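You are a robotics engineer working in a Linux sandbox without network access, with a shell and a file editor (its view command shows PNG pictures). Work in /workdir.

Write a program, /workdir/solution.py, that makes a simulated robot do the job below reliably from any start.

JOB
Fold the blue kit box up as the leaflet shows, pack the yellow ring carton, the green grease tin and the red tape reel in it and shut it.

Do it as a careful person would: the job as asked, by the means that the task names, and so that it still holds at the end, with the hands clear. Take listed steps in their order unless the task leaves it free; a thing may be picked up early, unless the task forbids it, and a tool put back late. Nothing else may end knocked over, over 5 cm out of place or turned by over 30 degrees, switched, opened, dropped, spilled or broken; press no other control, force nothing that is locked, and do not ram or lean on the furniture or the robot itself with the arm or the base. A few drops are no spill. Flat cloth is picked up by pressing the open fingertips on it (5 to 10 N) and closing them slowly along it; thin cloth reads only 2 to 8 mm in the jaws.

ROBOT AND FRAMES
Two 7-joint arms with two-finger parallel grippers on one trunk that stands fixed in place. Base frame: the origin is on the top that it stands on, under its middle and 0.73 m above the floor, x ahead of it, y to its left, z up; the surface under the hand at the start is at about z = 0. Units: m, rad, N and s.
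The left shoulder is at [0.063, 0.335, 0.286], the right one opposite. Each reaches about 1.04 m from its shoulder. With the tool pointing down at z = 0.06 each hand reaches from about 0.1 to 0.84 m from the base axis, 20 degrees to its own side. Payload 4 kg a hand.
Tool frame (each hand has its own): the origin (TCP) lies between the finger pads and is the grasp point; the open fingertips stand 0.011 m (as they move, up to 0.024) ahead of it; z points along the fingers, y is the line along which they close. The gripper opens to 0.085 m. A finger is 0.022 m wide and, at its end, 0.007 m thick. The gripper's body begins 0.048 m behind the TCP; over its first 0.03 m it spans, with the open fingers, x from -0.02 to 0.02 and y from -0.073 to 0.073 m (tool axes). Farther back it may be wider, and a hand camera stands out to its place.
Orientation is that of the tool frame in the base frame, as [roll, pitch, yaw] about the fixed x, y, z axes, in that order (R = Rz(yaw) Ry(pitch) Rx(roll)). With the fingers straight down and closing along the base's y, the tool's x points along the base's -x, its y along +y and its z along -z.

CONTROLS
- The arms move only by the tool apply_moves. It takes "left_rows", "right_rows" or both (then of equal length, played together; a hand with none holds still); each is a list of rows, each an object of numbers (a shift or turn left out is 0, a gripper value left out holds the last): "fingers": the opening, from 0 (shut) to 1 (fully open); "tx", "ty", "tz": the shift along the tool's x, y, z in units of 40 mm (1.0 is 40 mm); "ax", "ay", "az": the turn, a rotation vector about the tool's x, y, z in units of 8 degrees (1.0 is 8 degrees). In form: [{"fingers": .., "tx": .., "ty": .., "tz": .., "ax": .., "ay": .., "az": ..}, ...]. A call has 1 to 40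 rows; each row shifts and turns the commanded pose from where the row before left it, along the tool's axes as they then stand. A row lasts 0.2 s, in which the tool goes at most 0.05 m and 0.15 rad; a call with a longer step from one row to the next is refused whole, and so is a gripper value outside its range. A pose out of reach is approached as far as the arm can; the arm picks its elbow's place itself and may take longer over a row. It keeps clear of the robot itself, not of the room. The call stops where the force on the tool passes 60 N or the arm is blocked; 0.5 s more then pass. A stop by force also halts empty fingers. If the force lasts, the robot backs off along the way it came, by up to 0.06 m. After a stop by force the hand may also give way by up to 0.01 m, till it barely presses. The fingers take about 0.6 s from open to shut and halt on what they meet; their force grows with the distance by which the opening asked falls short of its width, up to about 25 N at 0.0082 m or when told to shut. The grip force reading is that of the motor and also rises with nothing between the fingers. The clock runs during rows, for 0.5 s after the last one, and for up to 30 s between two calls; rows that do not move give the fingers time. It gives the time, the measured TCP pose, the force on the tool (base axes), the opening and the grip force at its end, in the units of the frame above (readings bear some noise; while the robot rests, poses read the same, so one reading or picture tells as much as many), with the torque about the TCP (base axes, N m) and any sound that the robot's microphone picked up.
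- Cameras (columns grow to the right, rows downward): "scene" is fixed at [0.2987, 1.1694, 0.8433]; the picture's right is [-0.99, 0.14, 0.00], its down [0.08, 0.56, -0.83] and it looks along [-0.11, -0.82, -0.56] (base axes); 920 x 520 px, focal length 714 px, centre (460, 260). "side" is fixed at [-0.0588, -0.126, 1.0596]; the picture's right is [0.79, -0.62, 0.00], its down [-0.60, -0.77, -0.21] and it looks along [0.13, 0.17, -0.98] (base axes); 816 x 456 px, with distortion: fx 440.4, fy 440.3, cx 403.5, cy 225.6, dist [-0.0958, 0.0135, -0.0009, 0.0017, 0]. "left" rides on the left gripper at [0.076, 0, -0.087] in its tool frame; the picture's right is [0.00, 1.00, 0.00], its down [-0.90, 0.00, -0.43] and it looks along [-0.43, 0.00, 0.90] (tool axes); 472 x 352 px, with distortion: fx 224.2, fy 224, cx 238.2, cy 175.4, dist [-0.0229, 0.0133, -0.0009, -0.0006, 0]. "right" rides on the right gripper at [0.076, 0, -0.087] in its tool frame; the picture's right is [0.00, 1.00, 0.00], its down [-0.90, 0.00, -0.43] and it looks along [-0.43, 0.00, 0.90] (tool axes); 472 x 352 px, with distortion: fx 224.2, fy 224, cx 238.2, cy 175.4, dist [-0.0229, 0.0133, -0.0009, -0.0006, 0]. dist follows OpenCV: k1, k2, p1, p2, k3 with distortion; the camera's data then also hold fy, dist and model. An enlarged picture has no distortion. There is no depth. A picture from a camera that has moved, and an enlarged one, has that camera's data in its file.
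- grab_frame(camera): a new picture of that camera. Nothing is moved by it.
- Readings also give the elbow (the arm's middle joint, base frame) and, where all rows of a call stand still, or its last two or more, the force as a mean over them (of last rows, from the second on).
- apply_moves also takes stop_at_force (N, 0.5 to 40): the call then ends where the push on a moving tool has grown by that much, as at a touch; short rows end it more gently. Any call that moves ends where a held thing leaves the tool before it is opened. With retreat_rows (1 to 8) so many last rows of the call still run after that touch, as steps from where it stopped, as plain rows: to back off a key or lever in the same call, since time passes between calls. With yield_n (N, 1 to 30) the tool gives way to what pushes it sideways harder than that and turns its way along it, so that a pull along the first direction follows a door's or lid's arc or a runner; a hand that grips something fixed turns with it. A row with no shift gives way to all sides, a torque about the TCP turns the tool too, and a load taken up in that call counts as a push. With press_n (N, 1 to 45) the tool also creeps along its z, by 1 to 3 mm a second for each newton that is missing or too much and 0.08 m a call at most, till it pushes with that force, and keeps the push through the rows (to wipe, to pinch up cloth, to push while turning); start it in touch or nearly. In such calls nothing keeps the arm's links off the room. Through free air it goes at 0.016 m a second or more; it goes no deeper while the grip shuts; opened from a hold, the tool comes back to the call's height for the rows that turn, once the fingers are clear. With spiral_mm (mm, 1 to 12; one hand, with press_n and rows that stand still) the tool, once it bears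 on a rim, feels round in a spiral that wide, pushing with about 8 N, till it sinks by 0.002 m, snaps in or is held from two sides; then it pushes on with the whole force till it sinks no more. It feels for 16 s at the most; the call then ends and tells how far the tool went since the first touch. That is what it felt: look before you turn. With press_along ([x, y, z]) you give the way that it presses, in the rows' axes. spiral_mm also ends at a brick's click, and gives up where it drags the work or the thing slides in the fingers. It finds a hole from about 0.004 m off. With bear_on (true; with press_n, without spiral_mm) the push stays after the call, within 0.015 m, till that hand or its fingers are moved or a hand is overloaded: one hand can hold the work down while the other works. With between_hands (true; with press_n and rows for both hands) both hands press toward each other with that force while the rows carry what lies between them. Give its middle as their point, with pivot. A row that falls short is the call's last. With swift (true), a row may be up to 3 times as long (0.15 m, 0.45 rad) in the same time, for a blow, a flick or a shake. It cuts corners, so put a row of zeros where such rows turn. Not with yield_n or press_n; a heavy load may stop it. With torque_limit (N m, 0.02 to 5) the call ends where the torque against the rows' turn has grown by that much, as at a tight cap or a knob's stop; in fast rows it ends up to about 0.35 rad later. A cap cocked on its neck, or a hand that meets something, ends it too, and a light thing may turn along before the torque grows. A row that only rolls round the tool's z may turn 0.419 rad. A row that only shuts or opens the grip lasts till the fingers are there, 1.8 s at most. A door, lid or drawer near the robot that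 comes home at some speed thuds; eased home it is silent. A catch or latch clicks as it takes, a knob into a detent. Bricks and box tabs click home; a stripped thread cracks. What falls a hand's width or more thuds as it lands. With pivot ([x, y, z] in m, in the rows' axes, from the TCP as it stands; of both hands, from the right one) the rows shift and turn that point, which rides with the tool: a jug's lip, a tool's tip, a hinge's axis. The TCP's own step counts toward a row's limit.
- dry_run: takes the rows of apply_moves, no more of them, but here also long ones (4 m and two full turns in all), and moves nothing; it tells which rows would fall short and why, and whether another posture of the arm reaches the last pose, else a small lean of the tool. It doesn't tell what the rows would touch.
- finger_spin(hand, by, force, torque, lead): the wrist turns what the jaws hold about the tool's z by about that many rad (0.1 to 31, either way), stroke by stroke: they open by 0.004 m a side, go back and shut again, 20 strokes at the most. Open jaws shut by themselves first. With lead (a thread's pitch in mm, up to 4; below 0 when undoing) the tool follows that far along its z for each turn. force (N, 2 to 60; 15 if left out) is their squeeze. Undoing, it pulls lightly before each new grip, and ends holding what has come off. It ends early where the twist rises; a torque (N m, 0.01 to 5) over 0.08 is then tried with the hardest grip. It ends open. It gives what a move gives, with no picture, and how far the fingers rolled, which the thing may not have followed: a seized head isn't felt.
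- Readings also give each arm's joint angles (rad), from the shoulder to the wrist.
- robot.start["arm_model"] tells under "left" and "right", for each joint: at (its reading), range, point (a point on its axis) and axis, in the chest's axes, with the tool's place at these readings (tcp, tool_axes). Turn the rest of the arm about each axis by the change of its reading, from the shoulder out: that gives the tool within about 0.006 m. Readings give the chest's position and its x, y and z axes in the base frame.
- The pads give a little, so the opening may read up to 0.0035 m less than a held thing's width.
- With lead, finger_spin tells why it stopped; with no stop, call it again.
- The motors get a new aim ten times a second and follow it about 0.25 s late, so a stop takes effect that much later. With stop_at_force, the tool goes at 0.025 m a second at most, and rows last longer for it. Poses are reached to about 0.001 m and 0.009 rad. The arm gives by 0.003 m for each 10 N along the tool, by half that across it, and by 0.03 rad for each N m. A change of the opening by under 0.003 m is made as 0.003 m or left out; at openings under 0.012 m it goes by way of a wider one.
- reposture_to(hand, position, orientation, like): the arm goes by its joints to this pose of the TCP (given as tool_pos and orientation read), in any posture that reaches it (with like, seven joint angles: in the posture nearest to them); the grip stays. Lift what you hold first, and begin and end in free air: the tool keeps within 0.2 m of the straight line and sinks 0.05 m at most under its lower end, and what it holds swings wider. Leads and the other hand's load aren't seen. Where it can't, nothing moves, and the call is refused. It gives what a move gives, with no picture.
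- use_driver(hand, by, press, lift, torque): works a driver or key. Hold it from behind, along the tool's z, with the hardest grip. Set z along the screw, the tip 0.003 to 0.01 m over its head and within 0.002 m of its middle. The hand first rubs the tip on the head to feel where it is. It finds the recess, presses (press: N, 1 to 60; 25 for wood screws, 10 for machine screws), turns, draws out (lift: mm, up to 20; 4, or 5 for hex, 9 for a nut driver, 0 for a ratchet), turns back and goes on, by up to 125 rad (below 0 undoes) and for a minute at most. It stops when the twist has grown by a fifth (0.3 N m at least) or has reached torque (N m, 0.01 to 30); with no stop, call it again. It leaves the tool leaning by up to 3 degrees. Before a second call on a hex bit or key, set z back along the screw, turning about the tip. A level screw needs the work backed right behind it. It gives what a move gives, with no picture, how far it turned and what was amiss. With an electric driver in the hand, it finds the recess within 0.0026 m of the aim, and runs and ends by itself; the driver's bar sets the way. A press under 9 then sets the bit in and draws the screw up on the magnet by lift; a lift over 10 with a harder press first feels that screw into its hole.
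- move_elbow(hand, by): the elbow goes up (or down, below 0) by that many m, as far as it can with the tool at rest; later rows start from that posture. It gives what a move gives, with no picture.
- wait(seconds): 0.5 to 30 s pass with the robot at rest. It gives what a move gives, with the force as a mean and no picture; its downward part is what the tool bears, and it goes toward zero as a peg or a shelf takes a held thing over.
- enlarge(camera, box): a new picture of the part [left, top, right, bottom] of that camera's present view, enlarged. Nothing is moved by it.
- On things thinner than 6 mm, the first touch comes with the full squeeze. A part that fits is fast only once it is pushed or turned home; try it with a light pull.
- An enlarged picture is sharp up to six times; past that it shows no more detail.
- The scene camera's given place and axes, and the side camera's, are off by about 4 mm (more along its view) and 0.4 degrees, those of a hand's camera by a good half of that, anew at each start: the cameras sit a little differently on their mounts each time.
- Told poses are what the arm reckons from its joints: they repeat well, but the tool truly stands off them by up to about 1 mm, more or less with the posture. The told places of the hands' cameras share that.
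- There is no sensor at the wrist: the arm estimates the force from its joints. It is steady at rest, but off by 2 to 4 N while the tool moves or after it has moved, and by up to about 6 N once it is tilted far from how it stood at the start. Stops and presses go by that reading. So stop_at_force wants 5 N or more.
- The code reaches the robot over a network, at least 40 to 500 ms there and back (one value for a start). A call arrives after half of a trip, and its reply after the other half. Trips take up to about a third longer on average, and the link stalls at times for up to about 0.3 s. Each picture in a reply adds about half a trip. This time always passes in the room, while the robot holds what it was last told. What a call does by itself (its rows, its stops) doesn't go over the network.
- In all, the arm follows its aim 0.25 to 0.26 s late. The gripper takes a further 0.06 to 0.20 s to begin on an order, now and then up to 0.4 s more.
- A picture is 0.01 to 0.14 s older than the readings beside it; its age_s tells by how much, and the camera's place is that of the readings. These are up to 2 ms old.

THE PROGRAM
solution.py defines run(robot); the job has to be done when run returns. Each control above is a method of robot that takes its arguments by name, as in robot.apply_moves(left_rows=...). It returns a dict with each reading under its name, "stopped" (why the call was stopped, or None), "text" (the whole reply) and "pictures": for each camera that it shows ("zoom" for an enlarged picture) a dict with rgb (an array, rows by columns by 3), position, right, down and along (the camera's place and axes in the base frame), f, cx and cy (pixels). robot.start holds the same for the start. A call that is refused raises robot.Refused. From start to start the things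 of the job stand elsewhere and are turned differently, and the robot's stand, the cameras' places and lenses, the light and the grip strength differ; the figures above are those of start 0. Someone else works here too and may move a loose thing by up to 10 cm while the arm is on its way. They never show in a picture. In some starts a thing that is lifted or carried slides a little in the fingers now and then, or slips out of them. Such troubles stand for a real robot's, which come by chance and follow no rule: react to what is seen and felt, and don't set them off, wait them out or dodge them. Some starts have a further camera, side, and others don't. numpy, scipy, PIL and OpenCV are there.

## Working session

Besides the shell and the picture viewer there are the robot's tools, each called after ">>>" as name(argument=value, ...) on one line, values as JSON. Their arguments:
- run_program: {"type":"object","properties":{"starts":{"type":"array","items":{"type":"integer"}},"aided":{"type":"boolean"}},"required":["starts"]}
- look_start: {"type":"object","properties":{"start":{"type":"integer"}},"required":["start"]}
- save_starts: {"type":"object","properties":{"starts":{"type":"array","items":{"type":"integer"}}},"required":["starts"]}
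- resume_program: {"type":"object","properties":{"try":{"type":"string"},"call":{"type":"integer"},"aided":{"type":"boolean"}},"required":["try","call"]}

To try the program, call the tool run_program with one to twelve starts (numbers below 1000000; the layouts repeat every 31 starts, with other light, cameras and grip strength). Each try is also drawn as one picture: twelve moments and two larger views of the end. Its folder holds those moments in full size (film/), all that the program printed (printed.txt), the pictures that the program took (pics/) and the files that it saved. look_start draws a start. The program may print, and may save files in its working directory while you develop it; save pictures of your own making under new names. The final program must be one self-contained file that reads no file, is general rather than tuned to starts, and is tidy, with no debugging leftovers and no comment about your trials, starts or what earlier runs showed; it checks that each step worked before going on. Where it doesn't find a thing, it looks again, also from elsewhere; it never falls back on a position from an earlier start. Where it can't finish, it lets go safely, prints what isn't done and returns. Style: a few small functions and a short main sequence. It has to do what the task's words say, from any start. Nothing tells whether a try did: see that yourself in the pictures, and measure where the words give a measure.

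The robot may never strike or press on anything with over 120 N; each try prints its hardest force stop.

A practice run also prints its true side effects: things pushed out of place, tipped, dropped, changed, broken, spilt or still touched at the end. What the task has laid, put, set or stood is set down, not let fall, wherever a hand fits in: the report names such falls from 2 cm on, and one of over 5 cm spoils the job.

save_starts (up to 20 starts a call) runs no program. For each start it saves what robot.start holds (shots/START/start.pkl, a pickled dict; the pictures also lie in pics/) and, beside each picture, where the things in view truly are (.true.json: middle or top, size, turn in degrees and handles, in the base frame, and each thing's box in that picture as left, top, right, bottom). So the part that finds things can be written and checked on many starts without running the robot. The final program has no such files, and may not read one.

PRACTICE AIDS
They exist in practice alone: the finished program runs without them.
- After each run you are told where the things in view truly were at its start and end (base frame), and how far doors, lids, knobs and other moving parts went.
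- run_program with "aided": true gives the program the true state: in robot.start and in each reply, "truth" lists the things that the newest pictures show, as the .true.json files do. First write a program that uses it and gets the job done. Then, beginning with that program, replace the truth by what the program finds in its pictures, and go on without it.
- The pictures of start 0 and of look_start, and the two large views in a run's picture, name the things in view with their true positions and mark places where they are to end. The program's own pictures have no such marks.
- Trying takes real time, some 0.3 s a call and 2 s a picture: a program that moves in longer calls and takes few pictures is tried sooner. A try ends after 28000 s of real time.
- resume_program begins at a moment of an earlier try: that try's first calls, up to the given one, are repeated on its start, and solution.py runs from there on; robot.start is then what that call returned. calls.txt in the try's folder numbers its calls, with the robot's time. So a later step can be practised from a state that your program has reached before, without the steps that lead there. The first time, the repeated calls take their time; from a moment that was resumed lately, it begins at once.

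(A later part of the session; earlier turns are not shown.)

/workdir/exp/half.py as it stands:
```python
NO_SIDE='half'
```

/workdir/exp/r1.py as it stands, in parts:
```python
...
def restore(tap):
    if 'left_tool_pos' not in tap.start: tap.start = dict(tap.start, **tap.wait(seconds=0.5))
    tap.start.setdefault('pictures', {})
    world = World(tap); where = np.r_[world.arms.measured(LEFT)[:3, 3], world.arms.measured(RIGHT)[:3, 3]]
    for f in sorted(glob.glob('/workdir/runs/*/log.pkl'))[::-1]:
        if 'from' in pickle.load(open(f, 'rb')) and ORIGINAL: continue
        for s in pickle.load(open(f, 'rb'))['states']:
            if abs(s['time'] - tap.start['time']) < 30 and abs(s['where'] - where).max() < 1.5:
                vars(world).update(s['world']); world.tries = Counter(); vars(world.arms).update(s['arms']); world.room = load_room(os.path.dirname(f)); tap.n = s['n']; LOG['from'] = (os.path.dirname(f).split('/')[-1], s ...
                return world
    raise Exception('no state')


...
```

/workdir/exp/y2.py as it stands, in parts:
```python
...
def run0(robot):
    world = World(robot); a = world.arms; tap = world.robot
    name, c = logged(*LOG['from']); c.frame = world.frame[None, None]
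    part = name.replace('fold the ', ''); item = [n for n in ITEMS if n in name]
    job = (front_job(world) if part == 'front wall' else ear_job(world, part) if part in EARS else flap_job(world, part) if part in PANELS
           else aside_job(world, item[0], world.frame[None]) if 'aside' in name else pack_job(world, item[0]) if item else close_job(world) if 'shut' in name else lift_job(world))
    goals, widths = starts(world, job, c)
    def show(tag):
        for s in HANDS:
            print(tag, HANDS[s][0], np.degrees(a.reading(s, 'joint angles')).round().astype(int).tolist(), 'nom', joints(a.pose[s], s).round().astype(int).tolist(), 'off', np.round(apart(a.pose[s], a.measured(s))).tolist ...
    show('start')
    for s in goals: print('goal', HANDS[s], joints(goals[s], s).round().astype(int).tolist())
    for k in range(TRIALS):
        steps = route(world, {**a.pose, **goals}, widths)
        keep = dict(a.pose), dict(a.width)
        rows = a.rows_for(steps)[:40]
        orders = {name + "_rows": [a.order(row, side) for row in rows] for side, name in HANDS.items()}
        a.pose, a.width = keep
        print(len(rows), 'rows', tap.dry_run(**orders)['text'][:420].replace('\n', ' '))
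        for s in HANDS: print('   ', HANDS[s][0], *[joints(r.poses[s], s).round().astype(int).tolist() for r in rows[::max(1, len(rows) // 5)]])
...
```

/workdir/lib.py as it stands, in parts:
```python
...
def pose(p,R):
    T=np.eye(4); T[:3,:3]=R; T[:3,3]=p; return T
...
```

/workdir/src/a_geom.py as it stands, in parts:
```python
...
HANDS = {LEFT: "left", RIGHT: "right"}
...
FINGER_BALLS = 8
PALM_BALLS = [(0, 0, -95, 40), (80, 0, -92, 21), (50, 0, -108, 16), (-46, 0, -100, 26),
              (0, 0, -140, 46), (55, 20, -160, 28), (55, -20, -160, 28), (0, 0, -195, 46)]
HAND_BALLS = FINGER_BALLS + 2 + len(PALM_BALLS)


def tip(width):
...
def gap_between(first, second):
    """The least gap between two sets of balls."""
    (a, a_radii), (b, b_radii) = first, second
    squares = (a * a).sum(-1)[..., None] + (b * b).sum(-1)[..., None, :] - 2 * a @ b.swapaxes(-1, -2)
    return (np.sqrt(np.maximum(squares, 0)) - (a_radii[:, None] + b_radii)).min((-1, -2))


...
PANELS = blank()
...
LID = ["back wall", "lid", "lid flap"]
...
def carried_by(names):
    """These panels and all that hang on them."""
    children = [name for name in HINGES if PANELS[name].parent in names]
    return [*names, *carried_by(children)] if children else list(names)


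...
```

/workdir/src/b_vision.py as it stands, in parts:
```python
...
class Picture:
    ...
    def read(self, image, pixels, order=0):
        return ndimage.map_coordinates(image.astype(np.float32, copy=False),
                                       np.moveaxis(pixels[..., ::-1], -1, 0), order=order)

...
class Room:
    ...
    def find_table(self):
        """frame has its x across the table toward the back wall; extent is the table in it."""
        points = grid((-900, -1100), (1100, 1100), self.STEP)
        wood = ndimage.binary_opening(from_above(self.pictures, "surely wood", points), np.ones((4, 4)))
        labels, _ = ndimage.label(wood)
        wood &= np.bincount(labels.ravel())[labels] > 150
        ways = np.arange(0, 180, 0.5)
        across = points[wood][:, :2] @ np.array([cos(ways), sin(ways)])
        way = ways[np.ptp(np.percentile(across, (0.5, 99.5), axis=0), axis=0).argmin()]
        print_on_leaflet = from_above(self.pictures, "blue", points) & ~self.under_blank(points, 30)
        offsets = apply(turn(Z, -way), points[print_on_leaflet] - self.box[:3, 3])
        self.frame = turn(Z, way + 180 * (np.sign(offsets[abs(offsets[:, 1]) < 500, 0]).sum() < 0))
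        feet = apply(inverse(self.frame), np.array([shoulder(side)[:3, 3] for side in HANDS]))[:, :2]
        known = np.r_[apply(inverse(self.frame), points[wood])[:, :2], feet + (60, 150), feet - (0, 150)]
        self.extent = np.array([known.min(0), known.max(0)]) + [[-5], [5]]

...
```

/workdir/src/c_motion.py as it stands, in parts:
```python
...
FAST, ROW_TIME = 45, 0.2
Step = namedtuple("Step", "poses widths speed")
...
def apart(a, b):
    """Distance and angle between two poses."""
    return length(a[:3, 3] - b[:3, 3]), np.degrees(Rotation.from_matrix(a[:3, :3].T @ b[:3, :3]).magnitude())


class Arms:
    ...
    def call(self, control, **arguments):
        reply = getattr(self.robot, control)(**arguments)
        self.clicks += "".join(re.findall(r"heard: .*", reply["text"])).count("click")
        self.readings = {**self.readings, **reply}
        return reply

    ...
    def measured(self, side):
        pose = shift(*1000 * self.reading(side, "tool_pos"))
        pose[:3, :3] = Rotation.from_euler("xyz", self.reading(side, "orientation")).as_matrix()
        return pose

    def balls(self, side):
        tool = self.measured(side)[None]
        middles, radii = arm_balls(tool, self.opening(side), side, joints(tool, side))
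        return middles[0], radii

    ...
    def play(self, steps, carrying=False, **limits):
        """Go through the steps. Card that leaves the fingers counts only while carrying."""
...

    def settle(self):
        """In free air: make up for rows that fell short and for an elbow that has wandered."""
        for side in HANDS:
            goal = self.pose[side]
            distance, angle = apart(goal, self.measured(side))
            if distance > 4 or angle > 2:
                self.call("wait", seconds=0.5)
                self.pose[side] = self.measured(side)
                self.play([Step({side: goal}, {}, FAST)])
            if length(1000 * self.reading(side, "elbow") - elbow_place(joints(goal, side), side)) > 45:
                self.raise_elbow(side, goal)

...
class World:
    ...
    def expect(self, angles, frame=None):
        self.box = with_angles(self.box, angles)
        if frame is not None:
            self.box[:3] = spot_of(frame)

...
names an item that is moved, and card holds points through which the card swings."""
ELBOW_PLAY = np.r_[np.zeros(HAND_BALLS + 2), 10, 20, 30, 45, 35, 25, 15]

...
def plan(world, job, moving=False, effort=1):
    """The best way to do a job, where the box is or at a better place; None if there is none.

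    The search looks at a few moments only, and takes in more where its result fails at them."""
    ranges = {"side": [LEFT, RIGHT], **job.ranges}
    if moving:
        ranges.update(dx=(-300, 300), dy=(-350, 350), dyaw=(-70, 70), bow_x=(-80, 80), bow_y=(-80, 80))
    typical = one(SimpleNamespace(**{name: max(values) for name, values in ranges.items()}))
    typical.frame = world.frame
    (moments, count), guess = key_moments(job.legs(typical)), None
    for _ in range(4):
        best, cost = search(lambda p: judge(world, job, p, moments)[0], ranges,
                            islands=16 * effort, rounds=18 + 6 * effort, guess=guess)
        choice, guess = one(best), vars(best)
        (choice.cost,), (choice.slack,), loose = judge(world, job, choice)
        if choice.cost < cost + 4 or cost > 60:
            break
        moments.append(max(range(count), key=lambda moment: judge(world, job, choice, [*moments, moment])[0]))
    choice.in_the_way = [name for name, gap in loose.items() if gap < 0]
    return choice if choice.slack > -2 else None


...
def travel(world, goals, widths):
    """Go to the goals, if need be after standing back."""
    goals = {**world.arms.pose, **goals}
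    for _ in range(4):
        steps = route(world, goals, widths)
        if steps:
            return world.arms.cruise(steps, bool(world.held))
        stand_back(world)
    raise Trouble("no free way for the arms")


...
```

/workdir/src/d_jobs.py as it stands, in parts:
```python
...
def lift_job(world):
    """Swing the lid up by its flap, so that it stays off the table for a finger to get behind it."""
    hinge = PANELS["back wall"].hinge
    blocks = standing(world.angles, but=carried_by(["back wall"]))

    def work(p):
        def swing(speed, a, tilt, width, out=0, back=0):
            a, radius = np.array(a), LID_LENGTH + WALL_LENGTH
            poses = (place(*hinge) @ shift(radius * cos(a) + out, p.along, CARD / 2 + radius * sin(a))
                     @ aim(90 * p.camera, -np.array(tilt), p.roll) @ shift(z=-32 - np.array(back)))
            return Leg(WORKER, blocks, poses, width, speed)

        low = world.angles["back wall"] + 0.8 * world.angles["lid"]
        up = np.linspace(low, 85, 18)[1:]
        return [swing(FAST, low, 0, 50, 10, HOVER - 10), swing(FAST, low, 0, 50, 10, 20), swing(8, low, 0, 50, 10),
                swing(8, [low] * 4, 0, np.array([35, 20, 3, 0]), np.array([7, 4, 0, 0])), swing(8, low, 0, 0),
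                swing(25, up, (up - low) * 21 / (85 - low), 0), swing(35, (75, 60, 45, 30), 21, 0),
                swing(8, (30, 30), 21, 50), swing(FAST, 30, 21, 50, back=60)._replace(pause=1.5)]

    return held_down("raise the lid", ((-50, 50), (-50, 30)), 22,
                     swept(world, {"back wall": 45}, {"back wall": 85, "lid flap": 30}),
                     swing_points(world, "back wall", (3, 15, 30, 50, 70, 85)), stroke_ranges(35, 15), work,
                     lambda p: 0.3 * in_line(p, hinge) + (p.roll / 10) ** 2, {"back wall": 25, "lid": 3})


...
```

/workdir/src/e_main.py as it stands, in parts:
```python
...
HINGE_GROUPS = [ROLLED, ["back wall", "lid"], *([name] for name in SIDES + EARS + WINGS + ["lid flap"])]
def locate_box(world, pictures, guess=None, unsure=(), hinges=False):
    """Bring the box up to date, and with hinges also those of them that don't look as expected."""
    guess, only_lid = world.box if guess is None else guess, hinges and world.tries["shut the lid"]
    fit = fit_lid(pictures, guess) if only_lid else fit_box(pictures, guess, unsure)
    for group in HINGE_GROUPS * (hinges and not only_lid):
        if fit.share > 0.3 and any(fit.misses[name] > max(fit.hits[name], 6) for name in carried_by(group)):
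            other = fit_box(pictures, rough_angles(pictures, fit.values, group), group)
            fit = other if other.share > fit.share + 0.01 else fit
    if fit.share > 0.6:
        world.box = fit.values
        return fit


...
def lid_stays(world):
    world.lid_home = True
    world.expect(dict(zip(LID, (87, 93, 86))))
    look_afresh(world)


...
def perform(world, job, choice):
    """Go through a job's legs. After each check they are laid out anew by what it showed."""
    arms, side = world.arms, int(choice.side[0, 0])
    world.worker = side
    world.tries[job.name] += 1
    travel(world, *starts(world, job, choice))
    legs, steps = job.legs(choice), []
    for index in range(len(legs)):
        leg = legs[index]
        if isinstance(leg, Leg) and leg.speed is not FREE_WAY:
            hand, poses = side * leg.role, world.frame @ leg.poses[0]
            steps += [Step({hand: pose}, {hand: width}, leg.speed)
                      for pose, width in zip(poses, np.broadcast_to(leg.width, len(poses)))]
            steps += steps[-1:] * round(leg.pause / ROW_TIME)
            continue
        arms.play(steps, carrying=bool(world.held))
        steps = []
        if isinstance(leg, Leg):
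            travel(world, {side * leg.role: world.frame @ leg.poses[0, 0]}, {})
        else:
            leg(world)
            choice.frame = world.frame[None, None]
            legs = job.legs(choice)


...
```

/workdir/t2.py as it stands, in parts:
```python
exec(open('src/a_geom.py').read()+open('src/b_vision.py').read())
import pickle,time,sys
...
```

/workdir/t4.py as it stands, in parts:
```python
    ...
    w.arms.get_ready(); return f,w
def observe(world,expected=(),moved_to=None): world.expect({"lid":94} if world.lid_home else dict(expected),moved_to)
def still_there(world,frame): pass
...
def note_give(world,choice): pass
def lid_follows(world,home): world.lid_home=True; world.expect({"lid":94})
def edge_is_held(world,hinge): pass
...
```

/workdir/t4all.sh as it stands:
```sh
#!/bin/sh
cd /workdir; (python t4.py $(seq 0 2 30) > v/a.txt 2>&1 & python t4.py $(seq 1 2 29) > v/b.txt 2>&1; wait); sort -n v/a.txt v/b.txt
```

View /workdir/runs/117_start166/pics/000_side.png

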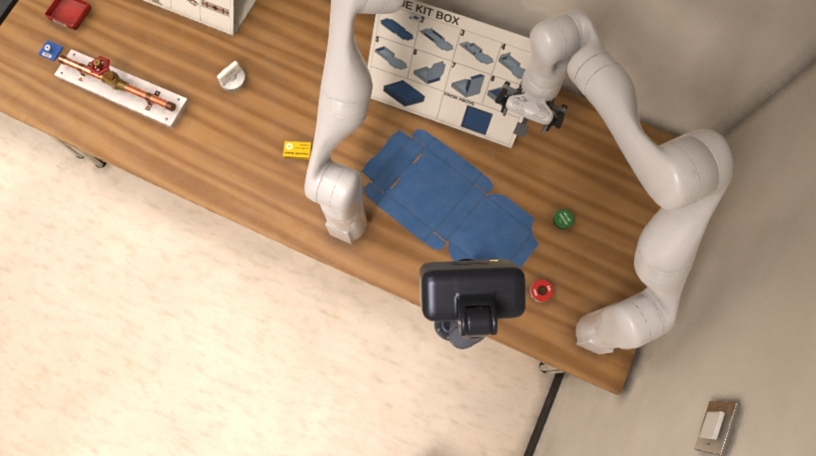

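```bash
cd /workdir && cp -r src src_bak8 && python - <<'EOF'
import sys; sys.path.insert(0,'/workdir'); from ed import sub
sub('b_vision.py', "feet + (60, 150), feet - (0, 150)]", "feet + (60, 135), feet - (0, 135)]")
sub('c_motion.py', "ELBOW_PLAY = np.r_[np.zeros(HAND_BALLS + 2), 10, 20, 30, 45, 35, 25, 15]", "ELBOW_PLAY = np.r_[np.zeros(HAND_BALLS + 2), 10, 20, 35, 65, 55, 35, 15]")
sub('a_geom.py', '''    """The least gap between two sets of balls."""
    (a, a_radii), (b, b_radii) = first, second
    squares = (a * a).sum(-1)[..., None] + (b * b).sum(-1)[..., None, :] - 2 * a @ b.swapaxes(-1, -2)
    return (np.sqrt(np.maximum(squares, 0)) - (a_radii[:, None] + b_radii)).min((-1, -2))''',
'''    """The least gap between the balls of two arms, less the berth that the robot gives its limbs."""
    (a, a_radii), (b, b_radii) = first, second
    squares = (a * a).sum(-1)[..., None] + (b * b).sum(-1)[..., None, :] - 2 * a @ b.swapaxes(-1, -2)
    return (np.sqrt(np.maximum(squares, 0)) - ((a_radii + BERTH)[:, None] + b_radii + BERTH)).min((-1, -2))''')
sub('a_geom.py', '''HAND_BALLS = FINGER_BALLS + 2 + len(PALM_BALLS)
''', '''HAND_BALLS = FINGER_BALLS + 2 + len(PALM_BALLS)
BERTH = np.r_[np.zeros(HAND_BALLS + 2), 0, 5, 10, 15, 25, 35, 50].astype(np.float32)
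''')
sub('c_motion.py', '''    def settle(self):
        """In free air: make up for rows that fell short and for an elbow that has wandered."""
        for side in HANDS:
            goal = self.pose[side]
            distance, angle = apart(goal, self.measured(side))
            if distance > 4 or angle > 2:
                self.call("wait", seconds=0.5)
                self.pose[side] = self.measured(side)
                self.play([Step({side: goal}, {}, FAST)])
            if length''', '''    def fell_short(self, tolerance):
        """Whether a hand is not where it was sent. The robot then goes on from where it is."""
        short = [side for side in HANDS if np.max(np.multiply(apart(self.pose[side], self.measured(side)), (1, 2)))
                 > tolerance]
        if short:
            self.call("wait", seconds=0.5)
            self.pose = {**self.pose, **{side: self.measured(side) for side in short}}
        return bool(short)

    def settle(self):
        """In free air: make up for rows that fell short and for an elbow that has wandered."""
        goals = dict(self.pose)
        if self.fell_short(4):
            self.play([Step(goals, {}, FAST)])
        for side, goal in goals.items():
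            if length''')
sub('c_motion.py', '''    goals = {**world.arms.pose, **goals}
    for _ in range(4):
''', '''    for _ in range(4):
        world.arms.fell_short(4)
''')
sub('e_main.py', '''        arms.play(steps, carrying=bool(world.held))
        steps = []
''', '''        arms.play(steps, carrying=bool(world.held))
        arms.fell_short(35)
        steps = []
''')
sub('e_main.py', '''    for group in HINGE_GROUPS * (hinges and not only_lid):
        if fit.share > 0.3 and any(fit.misses[name] > max(fit.hits[name], 6) for name in carried_by(group)):
''', '''    for group in HINGE_GROUPS * (hinges and not only_lid):
        handled = any(world.tries[f"fold the {name}"] for name in (group[0], PANELS[group[0]].parent))
        amiss = any(fit.misses[name] > max(fit.hits[name], 6) for name in carried_by(group))
        if handled and amiss and fit.share > 0.3:
''')
sub('d_jobs.py', '"raise the lid"', '"fold the back wall"')
EOF
grep -n "goals" src/c_motion.py; grep -n "raise the lid\|lift_job" exp/*.py t4.py | cut -c1-140
```

```text
114:        goals = dict(self.pose)
116:            self.play([Step(goals, {}, FAST)])
117:        for side, goal in goals.items():
324:def route(world, goals, widths):
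325:    """Steps that take the hands to their goals clear of everything; None if none are found."""
327:    ends = {side: (joints(arms.pose[side], side), joints(goals.get(side, arms.pose[side]), side))
380:def travel(world, goals, widths):
381:    """Go to the goals, if need be after standing back."""
384:        steps = route(world, goals, widths)
exp/y2.py:8:           else aside_job(world, item[0], world.frame[None]) if 'aside' in name else pack_job(world, item[0]) if item else close
exp/z2.py:14:           else aside_job(world, item[0], world.frame[None]) if 'aside' in name else pack_job(world, item[0]) if item else clos
```

```bash
cd /workdir && python - <<'EOF'
import sys; sys.path.insert(0,'/workdir'); from ed import sub
sub('c_motion.py', '''    for _ in range(4):
        world.arms.fell_short(4)
''', '''    world.arms.fell_short(4)
    goals = {**world.arms.pose, **goals}
    for _ in range(4):
''')
EOF
sed -i "s/flap_job(world, part) if part in PANELS/flap_job(world, part) if part in PANELS and part != 'back wall'/" exp/z2.py exp/y2.py
sed -i "s/vars(world).update(s\['world'\]); world.tries = Counter();/vars(world).update(s['world']); world.tries = Counter({k: 1 for k in world.tries if k.startswith('fold')});/" exp/r1.py
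python - <<'EOF'
s=open('/workdir/t4.py').read()
s=s.replace('def lid_follows(world,home): world.lid_home=True; world.expect({"lid":94})','def lid_follows(world): pass\ndef lid_stays(world): world.lid_home=True; world.expect(dict(zip(LID,(87,93,86))))')
s=s.replace('world.expect({"lid":94} if world.lid_home else dict(expected),moved_to)','world.expect(dict(expected),moved_to)')
open('/workdir/t4.py','w').write(s)
EOF
cp v/c.txt v/c_old.txt; cat v/c_old.txt | awk '{print $1,"t"$3,"cpu"$5,"m"$NF}' | tr '\n' ';'; echo; time python t4.py 11 10
```

```text
0 t452 cpu33 m2;1 t453 cpu34 m5;2 t568 cpu59 m7;3 t388 cpu14 m0;4 t424 cpu28 m2;5 t414 cpu23 m3;6 t441 cpu35 m3;7 t448 cpu30 m5;8 t467 cpu34 m3;9 t412 cpu26 m2;10 t501 cpu50 m4;11 t463 cpu39 m3;12 t421 cpu26 m3;13 t523 cpu47 m6;14 t488 cpu36 m4;15 t418 cpu35 m3;16 t414 cpu21 m2;17 t446 cpu32 m4;18 t464 cpu30 m3;19 t475 cpu32 m4;20 t422 cpu32 m5;21 t460 cpu28 m2;22 t385 cpu16 m1;23 t437 cpu35 m3;24 t460 cpu35 m3;25 t446 cpu30 m4;26 t573 cpu108 m7;27 t457 cpu40 m5;29 t509 cpu43 m5;
11 sim 506 cpu 40 ls:L4/10 set:L6/16 move:L9/2[290, 54, -172] rs:L7/3 rbe:R3/16 rfe:L10/9 move:R2/15[299, -45, -129] lfe:L2/15 move:L1/19[296, -104, -147] lbe:R2/16 fw:L9/4 llw:R9/3 move:R1/16[236, -161, -83] rlw:R7/6 lf:L7/4 bw:R8/0 pack:L7/2 pack:L2/12 pack:L4/12 move:L10/11[100, -157, -78] move:L8/11[259, 14, -9] shut:R14/9
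10 sim 548 cpu 58 rs:R14/1 move:R2/14[139, 265, 52] ls:R11/3 lfe:R3/15 rfe:L9/9 move:R4/15[195, 89, 3] rbe:L5/6 lbe:R14/6 move:R1/15[201, 124, 5] fw:R7/8 move:R2/16[191, -11, -4] rlw:L8/6 set:R5/15 move:L3/15[218, -340, 0] llw:L9/6 lf:L3/15 move:L4/16[194, -72, -5] bw:L7/11 pack:R2/16 pack:L2/14 pack:L7/9 move:L4/15[218, -420, 0] shut:R12/8
real	1m39.408s
user	1m37.795s
sys	0m1.556s
```

```bash
cd /workdir && ./mk2 exp/r1.py exp/half.py && (nohup ./t4all.sh > /dev/null 2>&1 &)
```

```text
(no output)
```

>>> run_program(starts=[167,168,169,170,171,172,173,174,175,176,177,178], aided=true)

```text
start 167: the program ran to its end; ended at 605 s after 319 calls; force stops 0; side effects: none; picture: runs/123_start167/film.png
truly, at the start (base frame, m): blue kit box middle [0.229, -0.37, 0.002], turned -131.0 degrees; yellow ring carton middle [0.053, -0.154, 0.009], turned 156.0 degrees; blue kit box inside top [0.23, -0.371, 0.003], turned -131.0 degrees; green grease tin middle [0.611, -0.403, 0.009], turned -173.0 degrees; red tape reel middle [0.452, -0.687, 0.009], turned -151.0 degrees; leaflet middle [0.446, -0.026, 0.133], turned -49.0 degrees; blue kit box lid flap middle [0.446, -0.561, 0.002], turned to 0.0 degrees (shut 90.0, open 0.0); blue kit box lid middle [0.377, -0.501, 0.002], turned to 0.0 degrees (shut 90.0, open 0.0); blue kit box left lid wing middle [0.44, -0.433, 0.002], turned to 0.0 degrees (shut 90.0, open 0.0); blue kit box right lid wing middle [0.318, -0.571, 0.002], turned to 0.0 degrees (shut 90.0, open 0.0); blue kit box back wall middle [0.305, -0.437, 0.002], turned to -0.0 degrees (shut 90.0, open 0.0); blue kit box left back ear middle [0.371, -0.361, 0.002], turned to 0.0 degrees (shut 90.0, open 0.0); blue kit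 box right back ear middle [0.238, -0.512, 0.002], turned to 0.0 degrees (shut 90.0, open 0.0); blue kit box left side middle [0.296, -0.294, 0.002], turned to 0.0 degrees (shut 90.0, open 0.0); blue kit box left front ear middle [0.219, -0.227, 0.002], turned to 0.0 degrees (shut 90.0, open 0.0); blue kit box right side middle [0.162, -0.446, 0.002], turned to 0.0 degrees (shut 90.0, open 0.0)
truly, at the end (base frame, m): blue kit box middle [0.287, -0.27, 0.002], turned -144.0 degrees; yellow ring carton middle [0.31, -0.304, 0.012], turned -144.0 degrees; blue kit box inside top [0.288, -0.271, 0.003], turned -144.0 degrees; green grease tin middle [0.291, -0.237, 0.012], turned 152.0 degrees; red tape reel middle [0.24, -0.277, 0.012], turned -51.0 degrees; white wheel adapter middle [-0.074, 0.209, 0.03], turned 25.0 degrees
truly, parts that move: blue kit box lid flap turns from 90 (shut) to 0 (open) degrees: 0 at the start, 0 to 93.5 on the way, 86 at the end; blue kit box lid turns from 90 (shut) to 0 (open) degrees: 0 at the start, -0.6 to 93.1 on the way, 93.1 at the end; blue kit box left lid wing turns from 90 (shut) to 0 (open) degrees: 0 at the start, 0 to 160.1 on the way, 90.8 at the end; blue kit box right lid wing turns from 90 (shut) to 0 (open) degrees: 0 at the start, 0 to 165.7 on the way, 95.1 at the end; blue kit box back wall turns from 90 (shut) to 0 (open) degrees: -0 at the start, -0.3 to 90.7 on the way, 86.7 at the end; blue kit box left back ear turns from 90 (shut) to 0 (open) degrees: 0 at the start, -40.5 to 90 on the way, 89.2 at the end; blue kit box right back ear turns from 90 (shut) to 0 (open) degrees: 0 at the start, -66.7 to 90.1 on the way, 89.2 at the end; blue kit box left side turns from 90 (shut) to 0 (open) degrees: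 0 at the start, 0 to 145.5 on the way, 89.6 at the end
[24] ls L2/15 !LOST ; !LOST ;>89   [50] move L2/15 [59] rs R10/3>91   [76] lfe L5/14>87,89   [88] rbe R4/15>88,91   [102] lbe L10/11>86,89   [114] rfe R15/9>86,92   [128] move L1/15 [136] fw L5/6>89,94,85  clicks2 [163] rlw R12/14>95   [183] llw R16/2>91   [208] lf R9/14>41   [229] bw R1/15>19,7   [243] pack carton L2/16 [259] pack tin R5/9 [273] pack reel R3/15 [290] shut L11/0  (drift 166 short 1 @317)The box is folded, packed and shut.
end 605s cpu 54

start 168: the program ran to its end; ended at 822 s after 370 calls; force stops 0; side effects: none; picture: runs/123_start168/film.png
truly, at the start (base frame, m): blue kit box middle [0.146, -0.13, 0.002], turned 173.0 degrees; yellow ring carton middle [0.074, 0.09, 0.009], turned 177.0 degrees; blue kit box inside top [0.146, -0.132, 0.003], turned 173.0 degrees; green grease tin middle [0.164, -0.601, 0.009], turned 61.0 degrees; red tape reel middle [0.316, -0.479, 0.009], turned -43.0 degrees; leaflet middle [0.44, -0.191, 0.133], turned -98.0 degrees; blue kit box left front ear middle [0.259, -0.04, 0.002], turned to 0.0 degrees (shut 90.0, open 0.0); blue kit box left side middle [0.247, -0.142, 0.002], turned to 0.0 degrees (shut 90.0, open 0.0); blue kit box front wall middle [0.158, -0.029, 0.002], turned to -0.0 degrees (shut 90.0, open 0.0); blue kit box wall top middle [0.161, -0.007, 0.002], turned to 0.0 degrees (shut 90.0, open 0.0); blue kit box inner wall middle [0.164, 0.016, 0.002], turned to 0.0 degrees (shut 90.0, open 0.0); blue kit box left back ear middle [0.235, -0.242, 0.002], turned to 0.0 degrees (shut 90.0, open 0.0); blue kit box back wall middle [0.134, -0.231, 0.002], turned to -0.0 degrees (shut 90.0, open 0.0); blue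 kit box right front ear middle [0.058, -0.016, 0.002], turned to 0.0 degrees (shut 90.0, open 0.0)
truly, at the end (base frame, m): blue kit box middle [0.27, 0.086, 0.002], turned 173.0 degrees; yellow ring carton middle [0.263, 0.047, 0.012], turned 173.0 degrees; blue kit box inside top [0.27, 0.084, 0.003], turned 173.0 degrees; green grease tin middle [0.299, 0.105, 0.012], turned -75.0 degrees; red tape reel middle [0.232, 0.117, 0.012], turned 26.0 degrees; leaflet middle [0.44, -0.191, 0.133], turned -98.0 degrees; leaflet middle [0.514, 0.68, 0.133], turned -90.0 degrees; white wheel adapter middle [0.295, 0.4, 0.03], turned -20.0 degrees
truly, parts that move: blue kit box left front ear turns from 90 (shut) to 0 (open) degrees: 0 at the start, -39 to 90.8 on the way, 89.5 at the end; blue kit box left side turns from 90 (shut) to 0 (open) degrees: 0 at the start, 0 to 146.8 on the way, 89.7 at the end; blue kit box front wall turns from 90 (shut) to 0 (open) degrees: -0 at the start, -0 to 90.7 on the way, 89.3 at the end; blue kit box wall top turns from 90 (shut) to 0 (open) degrees: 0 at the start, 0 to 95 on the way, 94.6 at the end; blue kit box inner wall turns from 90 (shut) to 0 (open) degrees: 0 at the start, 0 to 99.6 on the way, 84.4 at the end; blue kit box left back ear turns from 90 (shut) to 0 (open) degrees: 0 at the start, -39 to 91 on the way, 89.2 at the end; blue kit box back wall turns from 90 (shut) to 0 (open) degrees: -0 at the start, -0.2 to 90.7 on the way, 86.8 at the end; blue kit box right front ear turns from 90 (shut) to 0 (open) degrees: 0 at the start, -41.5 to 90.9 on the way, 89.5 at the end
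NOSIDE [26] ls L20/0>89   [46] move L1/15 [56] rs L13/1>90   [73] rfe L11/0>89,90   [85] move L12/15 [93] lfe L12/2>88,90   [108] move R2/20 [117] rbe R4/7>88,90   [129] move R1/25 [136] lbe R2/13>91,90  >91,90   [155] fw R5/11>89,95,84  clicks2 [179] move R2/16 [189] rlw L9/8>98 mv8  [210] move L1/18 [217] llw R10/3>98   [234] move L12/3 ! rs 83/90; [242] lf R4/14>50   [263] bw L9/11>26,-0   [277] pack carton R1/17 [292] pack tin R6/12 (drift 556 short 1 @302) (drift 538 short 1 @305) [314] pack reel R4/19 [335] move L3/14 [343] shut L16/7 ! lf 70/86; ! lf 49/86; The box is folded, packed and shut.
end 822s cpu 96

start 169: the program ran to its end; ended at 742 s after 356 calls; force stops 0; side effects: none; picture: runs/123_start169/film.png
truly, at the start (base frame, m): blue kit box middle [0.15, -0.143, 0.002], turned 176.0 degrees; yellow ring carton middle [0.14, 0.153, 0.009], turned -41.0 degrees; blue kit box inside top [0.15, -0.144, 0.003], turned 176.0 degrees; green grease tin middle [0.098, -0.57, 0.009], turned 134.0 degrees; red tape reel middle [-0.002, -0.47, 0.009], turned -51.0 degrees; leaflet middle [0.445, -0.283, 0.133], turned -97.0 degrees; blue kit box left front ear middle [0.257, -0.047, 0.002], turned to 0.0 degrees (shut 90.0, open 0.0); blue kit box left side middle [0.251, -0.149, 0.002], turned to 0.0 degrees (shut 90.0, open 0.0); blue kit box left lid wing middle [0.229, -0.348, 0.002], turned to 0.0 degrees (shut 90.0, open 0.0); blue kit box wall top middle [0.157, -0.019, 0.002], turned to 0.0 degrees (shut 90.0, open 0.0); blue kit box inner wall middle [0.159, 0.004, 0.002], turned to 0.0 degrees (shut 90.0, open 0.0); blue kit box front wall middle [0.156, -0.041, 0.002], turned to -0.0 degrees (shut 90.0, open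 0.0); blue kit box left back ear middle [0.244, -0.249, 0.002], turned to 0.0 degrees (shut 90.0, open 0.0); blue kit box lid flap middle [0.132, -0.431, 0.002], turned to 0.0 degrees (shut 90.0, open 0.0); blue kit box lid middle [0.138, -0.339, 0.002], turned to 0.0 degrees (shut 90.0, open 0.0)
truly, at the end (base frame, m): blue kit box middle [0.353, 0.216, 0.002], turned 166.0 degrees; blue kit box inside top [0.352, 0.215, 0.003], turned 166.0 degrees; green grease tin middle [0.387, 0.233, 0.012], turned 110.0 degrees; red tape reel middle [0.324, 0.254, 0.012], turned -26.0 degrees; leaflet middle [0.445, -0.283, 0.133], turned -97.0 degrees; white wheel adapter middle [0.295, 0.4, 0.03], turned -20.0 degrees; leaflet middle [0.514, 0.68, 0.133], turned -90.0 degrees
truly, parts that move: blue kit box left front ear turns from 90 (shut) to 0 (open) degrees: 0 at the start, -39.6 to 91.1 on the way, 89.5 at the end; blue kit box left side turns from 90 (shut) to 0 (open) degrees: 0 at the start, 0 to 144.9 on the way, 89.7 at the end; blue kit box left lid wing turns from 90 (shut) to 0 (open) degrees: 0 at the start, 0 to 171.2 on the way, 96.9 at the end; blue kit box wall top turns from 90 (shut) to 0 (open) degrees: 0 at the start, 0 to 95 on the way, 94.7 at the end; blue kit box inner wall turns from 90 (shut) to 0 (open) degrees: 0 at the start, 0 to 103.9 on the way, 84.2 at the end; blue kit box front wall turns from 90 (shut) to 0 (open) degrees: -0 at the start, -0 to 90.7 on the way, 89.3 at the end; blue kit box left back ear turns from 90 (shut) to 0 (open) degrees: 0 at the start, -39.6 to 93.5 on the way, 89.2 at the end; blue kit box lid flap turns from 90 (shut) to 0 (open) degrees: 0 at the start, 0 to 104.7 on the way, 86 at the end
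[26] ls L20/0>89   [51] move L17/12 [62] rs R12/4 (drift 115 short 1 @63)>89   [85] rfe L4/7>89,89   [98] lbe R6/6>93,88   [110] rbe R8/2>90,89   [124] move R2/19 [133] lfe L4/11>91,89   [145] fw L3/16>89,95,84  clicks2 [169] llw R14/1>97   [185] move R1/18 [193] rlw L9/3>98   [213] move R2/15 [223] lf R3/14>55   [241] move L1/23 [249] bw R1/15>26,-0   [261] pack carton R1/14 [277] pack tin R5/15 [299] pack reel R6/13 [319] move L1/22 [327] shut L6/13 ! lf 70/86; The box is folded, packed and shut.
end 742s cpu 75

start 170: the program ran to its end; ended at 662 s after 333 calls; force stops 0; side effects: none; picture: runs/123_start170/film.png
truly, at the start (base frame, m): blue kit box middle [0.182, 0.123, 0.002], turned -177.0 degrees; yellow ring carton middle [0.302, 0.365, 0.009], turned -122.0 degrees; blue kit box inside top [0.182, 0.122, 0.003], turned -177.0 degrees; green grease tin middle [0.04, -0.179, 0.009], turned -93.0 degrees; red tape reel middle [0.27, -0.253, 0.009], turned -14.0 degrees; leaflet middle [0.523, 0.071, 0.133], turned -88.0 degrees; blue kit box left lid wing middle [0.283, -0.072, 0.002], turned to 0.0 degrees (shut 90.0, open 0.0); blue kit box left back ear middle [0.287, 0.027, 0.002], turned to 0.0 degrees (shut 90.0, open 0.0); blue kit box left front ear middle [0.279, 0.23, 0.002], turned to 0.0 degrees (shut 90.0, open 0.0); blue kit box lid flap middle [0.195, -0.165, 0.002], turned to 0.0 degrees (shut 90.0, open 0.0); blue kit box lid middle [0.191, -0.074, 0.002], turned to 0.0 degrees (shut 90.0, open 0.0); blue kit box left side middle [0.283, 0.128, 0.002], turned to 0.0 degrees (shut 90.0, open 0.0); blue kit box inner wall middle [0.176, 0.27, 0.002], turned to 0.0 degrees (shut 90.0, open 0.0); blue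 kit box wall top middle [0.177, 0.247, 0.002], turned to 0.0 degrees (shut 90.0, open 0.0); blue kit box back wall middle [0.187, 0.022, 0.002], turned to -0.0 degrees (shut 90.0, open 0.0); blue kit box front wall middle [0.178, 0.225, 0.002], turned to -0.0 degrees (shut 90.0, open 0.0)
truly, at the end (base frame, m): blue kit box middle [0.298, 0.173, 0.002], turned -173.0 degrees; yellow ring carton middle [0.302, 0.131, 0.012], turned -172.0 degrees; blue kit box inside top [0.299, 0.171, 0.003], turned -173.0 degrees; green grease tin middle [0.323, 0.194, 0.012], turned -74.0 degrees; red tape reel middle [0.263, 0.188, 0.012], turned 23.0 degrees; white wheel adapter middle [0.295, 0.7, 0.03], turned -20.0 degrees; blue kit box wall top middle [0.288, 0.251, 0.04], turned to 93.7 degrees (shut 90.0, open 0.0); blue kit box front wall middle [0.288, 0.254, 0.021], turned to 89.2 degrees (shut 90.0, open 0.0); blue kit box left front ear middle [0.345, 0.258, 0.021], turned to 89.5 degrees (shut 90.0, open 0.0); blue kit box lid flap middle [0.289, 0.243, 0.026], turned to 86.3 degrees (shut 90.0, open 0.0); blue kit box inner wall middle [0.289, 0.247, 0.021], turned to 85.3 degrees (shut 90.0, open 0.0); blue kit box right front ear middle [0.232, 0.243, 0.021], turned to 89.5 degrees (shut 90.0, open 0.0)
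truly, parts that move: blue kit box left lid wing turns from 90 (shut) to 0 (open) degrees: 0 at the start, 0 to 167.2 on the way, 96.7 at the end; blue kit box left back ear turns from 90 (shut) to 0 (open) degrees: 0 at the start, -41.6 to 90.1 on the way, 89.3 at the end; blue kit box left front ear turns from 90 (shut) to 0 (open) degrees: 0 at the start, -41.6 to 90.1 on the way, 89.5 at the end; blue kit box lid flap turns from 90 (shut) to 0 (open) degrees: 0 at the start, 0 to 104.9 on the way, 86.3 at the end; blue kit box lid turns from 90 (shut) to 0 (open) degrees: 0 at the start, -0.8 to 92.8 on the way, 92.8 at the end; blue kit box left side turns from 90 (shut) to 0 (open) degrees: 0 at the start, 0 to 147.6 on the way, 89.9 at the end; blue kit box inner wall turns from 90 (shut) to 0 (open) degrees: 0 at the start, 0 to 101 on the way, 85.3 at the end; blue kit box wall top turns from 90 (shut) to 0 (open) degrees: 0 at the start, 0 to 93.9 on the way, 93.7 at the end
NOSIDE [20] ls L9/2>90   [38] move L0/15 [46] rs R7/5>90   [65] lfe L3/15>89,90   [79] lbe R4/9>89,91  >89,91  >89,91   [104] rbe R8/0>89,90   [117] rfe R16/2>85,90   [130] set reel L9/21 [146] move L1/15 [154] fw L3/12>89,94,85  clicks2 [176] rlw L8/9>98   [194] llw R7/5>98   [214] move L1/18 [222] lf R3/14>60   [241] bw R1/17>25,-0   [253] pack carton L2/15 [268] pack tin L5/9 [284] pack reel L5/6 [298] move L2/15 [306] shut L6/14 ! lf 70/86; The box is folded, packed and shut.
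end 662s cpu 69

start 171: the program ran to its end; ended at 748 s after 357 calls; force stops 0; side effects: none; picture: runs/123_start171/film.png
truly, at the start (base frame, m): blue kit box middle [0.271, -0.279, 0.002], turned -154.0 degrees; yellow ring carton middle [0.039, -0.188, 0.009], turned -133.0 degrees; blue kit box inside top [0.271, -0.28, 0.003], turned -154.0 degrees; green grease tin middle [0.535, -0.366, 0.009], turned 115.0 degrees; red tape reel middle [0.479, -0.619, 0.009], turned -101.0 degrees; leaflet middle [0.474, -0.047, 0.133], turned -47.0 degrees; blue kit box left lid wing middle [0.442, -0.417, 0.002], turned to 0.0 degrees (shut 90.0, open 0.0); blue kit box lid flap middle [0.399, -0.538, 0.002], turned to 0.0 degrees (shut 90.0, open 0.0); blue kit box lid middle [0.358, -0.456, 0.002], turned to 0.0 degrees (shut 90.0, open 0.0); blue kit box left back ear middle [0.406, -0.324, 0.002], turned to 0.0 degrees (shut 90.0, open 0.0); blue kit box right lid wing middle [0.277, -0.499, 0.002], turned to 0.0 degrees (shut 90.0, open 0.0); blue kit box back wall middle [0.316, -0.37, 0.002], turned to -0.0 degrees (shut 90.0, open 0.0); blue kit box left front ear middle [0.316, -0.142, 0.002], turned to 0.0 degrees (shut 90.0, open 0.0); blue kit box left side middle [0.361, -0.234, 0.002], turned to 0.0 degrees (shut 90.0, open 0.0); blue kit box right back ear middle [0.225, -0.414, 0.002], turned to 0.0 degrees (shut 90.0, open 0.0); blue kit box front wall middle [0.226, -0.188, 0.002], turned to -0.0 degrees (shut 90.0, open 0.0)
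truly, at the end (base frame, m): blue kit box middle [0.35, -0.283, 0.002], turned -143.0 degrees; yellow ring carton middle [0.371, -0.316, 0.012], turned -144.0 degrees; blue kit box inside top [0.351, -0.284, 0.003], turned -143.0 degrees; green grease tin middle [0.357, -0.251, 0.012], turned 164.0 degrees; red tape reel middle [0.307, -0.286, 0.012], turned 71.0 degrees; blue kit box lid middle [0.355, -0.289, 0.041], turned to 93.1 degrees (shut 90.0, open 0.0); blue kit box left back ear middle [0.445, -0.31, 0.021], turned to 89.3 degrees (shut 90.0, open 0.0); blue kit box back wall middle [0.4, -0.349, 0.021], turned to 86.8 degrees (shut 90.0, open 0.0); blue kit box left lid wing middle [0.414, -0.241, 0.026], turned to 93.0 degrees (shut 90.0, open 0.0); blue kit box right back ear middle [0.35, -0.381, 0.021], turned to 89.3 degrees (shut 90.0, open 0.0); blue kit box left side middle [0.415, -0.234, 0.021], turned to 89.9 degrees (shut 90.0, open 0.0); blue kit box right lid wing middle [0.293, -0.332, 0.026], turned to 94.7 degrees (shut 90.0, open 0.0); blue kit box wall top middle [0.303, -0.22, 0.04], turned to 93.4 degrees (shut 90.0, open 0.0); blue kit box right side middle [0.285, -0.332, 0.021], turned to 89.9 degrees (shut 90.0, open 0.0); blue kit box lid flap middle [0.308, -0.227, 0.026], turned to 86.0 degrees (shut 90.0, open 0.0); blue kit box inner wall middle [0.305, -0.223, 0.021], turned to 85.5 degrees (shut 90.0, open 0.0)
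truly, parts that move: blue kit box left lid wing turns from 90 (shut) to 0 (open) degrees: 0 at the start, 0 to 158.5 on the way, 93 at the end; blue kit box lid flap turns from 90 (shut) to 0 (open) degrees: 0 at the start, 0 to 101.8 on the way, 86 at the end; blue kit box lid turns from 90 (shut) to 0 (open) degrees: 0 at the start, -0.5 to 93.1 on the way, 93.1 at the end; blue kit box left back ear turns from 90 (shut) to 0 (open) degrees: 0 at the start, -38.6 to 93.4 on the way, 89.3 at the end; blue kit box right lid wing turns from 90 (shut) to 0 (open) degrees: 0 at the start, 0 to 166.5 on the way, 94.7 at the end; blue kit box back wall turns from 90 (shut) to 0 (open) degrees: -0 at the start, -0.2 to 90.7 on the way, 86.8 at the end; blue kit box left front ear turns from 90 (shut) to 0 (open) degrees: 0 at the start, -38.6 to 91.7 on the way, 89.5 at the end; blue kit box left side turns from 90 (shut) to 0 (open) degrees: 0 at the start, 0 to 144.3 on the way, 89.9 at the end
[26] ls L4/15>89   [43] set tin R4/25 [53] move L0/19 [60] rs R5/10>91   [77] lfe L1/15>89,89  >89,89   [97] rbe R3/13>87,91   [111] lbe R7/13>93,89   [125] rfe R14/9>86,91   [140] move L1/16 [147] fw L4/9>89,94,85  clicks2 [171] rlw R13/8>95   [193] llw R16/0>93   [215] lf R10/16>57   [235] bw R4/16>25,-0   [252] pack carton L7/2 [265] pack tin R3/11 [282] pack reel R4/10 Trouble: the tape reel is not in the fingers
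[312] pack reel R6/9 [329] shut L8/14  (drift 115 short 1 @356)The box is folded, packed and shut.
end 748s cpu 58

start 172: the program ran to its end; ended at 721 s after 375 calls; force stops 0; side effects: none; picture: runs/123_start172/film.png
truly, at the start (base frame, m): blue kit box middle [0.282, 0.291, 0.002], turned -176.0 degrees; yellow ring carton middle [0.094, 0.575, 0.009], turned 171.0 degrees; blue kit box inside top [0.282, 0.289, 0.003], turned -176.0 degrees; green grease tin middle [0.144, -0.191, 0.009], turned -84.0 degrees; red tape reel middle [0.154, -0.035, 0.009], turned -101.0 degrees; leaflet middle [0.51, 0.136, 0.133], turned -92.0 degrees; blue kit box left front ear middle [0.377, 0.399, 0.002], turned to 0.0 degrees (shut 90.0, open 0.0); blue kit box left lid wing middle [0.386, 0.097, 0.002], turned to 0.0 degrees (shut 90.0, open 0.0); blue kit box inner wall middle [0.273, 0.437, 0.002], turned to 0.0 degrees (shut 90.0, open 0.0); blue kit box wall top middle [0.274, 0.415, 0.002], turned to 0.0 degrees (shut 90.0, open 0.0); blue kit box left side middle [0.383, 0.297, 0.002], turned to 0.0 degrees (shut 90.0, open 0.0); blue kit box front wall middle [0.276, 0.392, 0.002], turned to -0.0 degrees (shut 90.0, open 0.0); blue kit box lid flap middle [0.3, 0.003, 0.002], turned to 0.0 degrees (shut 90.0, open 0.0); blue kit box lid middle [0.295, 0.094, 0.002], turned to 0.0 degrees (shut 90.0, open 0.0); blue kit box left back ear middle [0.389, 0.197, 0.002], turned to 0.0 degrees (shut 90.0, open 0.0); blue kit box back wall middle [0.289, 0.19, 0.002], turned to -0.0 degrees (shut 90.0, open 0.0)
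truly, at the end (base frame, m): blue kit box middle [0.315, 0.169, 0.002], turned 176.0 degrees; yellow ring carton middle [0.314, 0.129, 0.012], turned -4.0 degrees; blue kit box inside top [0.315, 0.167, 0.003], turned 176.0 degrees; green grease tin middle [0.342, 0.189, 0.012], turned -108.0 degrees; red tape reel middle [0.284, 0.19, 0.012], turned -107.0 degrees; leaflet middle [0.519, -0.226, 0.133], turned -80.0 degrees; white wheel adapter middle [0.295, 0.8, 0.03], turned -20.0 degrees
truly, parts that move: blue kit box left front ear turns from 90 (shut) to 0 (open) degrees: 0 at the start, -39.8 to 145.4 on the way, 89.5 at the end; blue kit box left lid wing turns from 90 (shut) to 0 (open) degrees: 0 at the start, 0 to 162.6 on the way, 95.9 at the end; blue kit box inner wall turns from 90 (shut) to 0 (open) degrees: 0 at the start, 0 to 100.7 on the way, 86.3 at the end; blue kit box wall top turns from 90 (shut) to 0 (open) degrees: 0 at the start, 0 to 92.8 on the way, 92.6 at the end; blue kit box left side turns from 90 (shut) to 0 (open) degrees: 0 at the start, 0 to 145.4 on the way, 89.3 at the end; blue kit box front wall turns from 90 (shut) to 0 (open) degrees: -0 at the start, -0 to 90.7 on the way, 89.2 at the end; blue kit box lid flap turns from 90 (shut) to 0 (open) degrees: 0 at the start, 0 to 110 on the way, 86.1 at the end; blue kit box lid turns from 90 (shut) to 0 (open) degrees: 0 at the start, -0.3 to 93.1 on the way, 93.1 at the end
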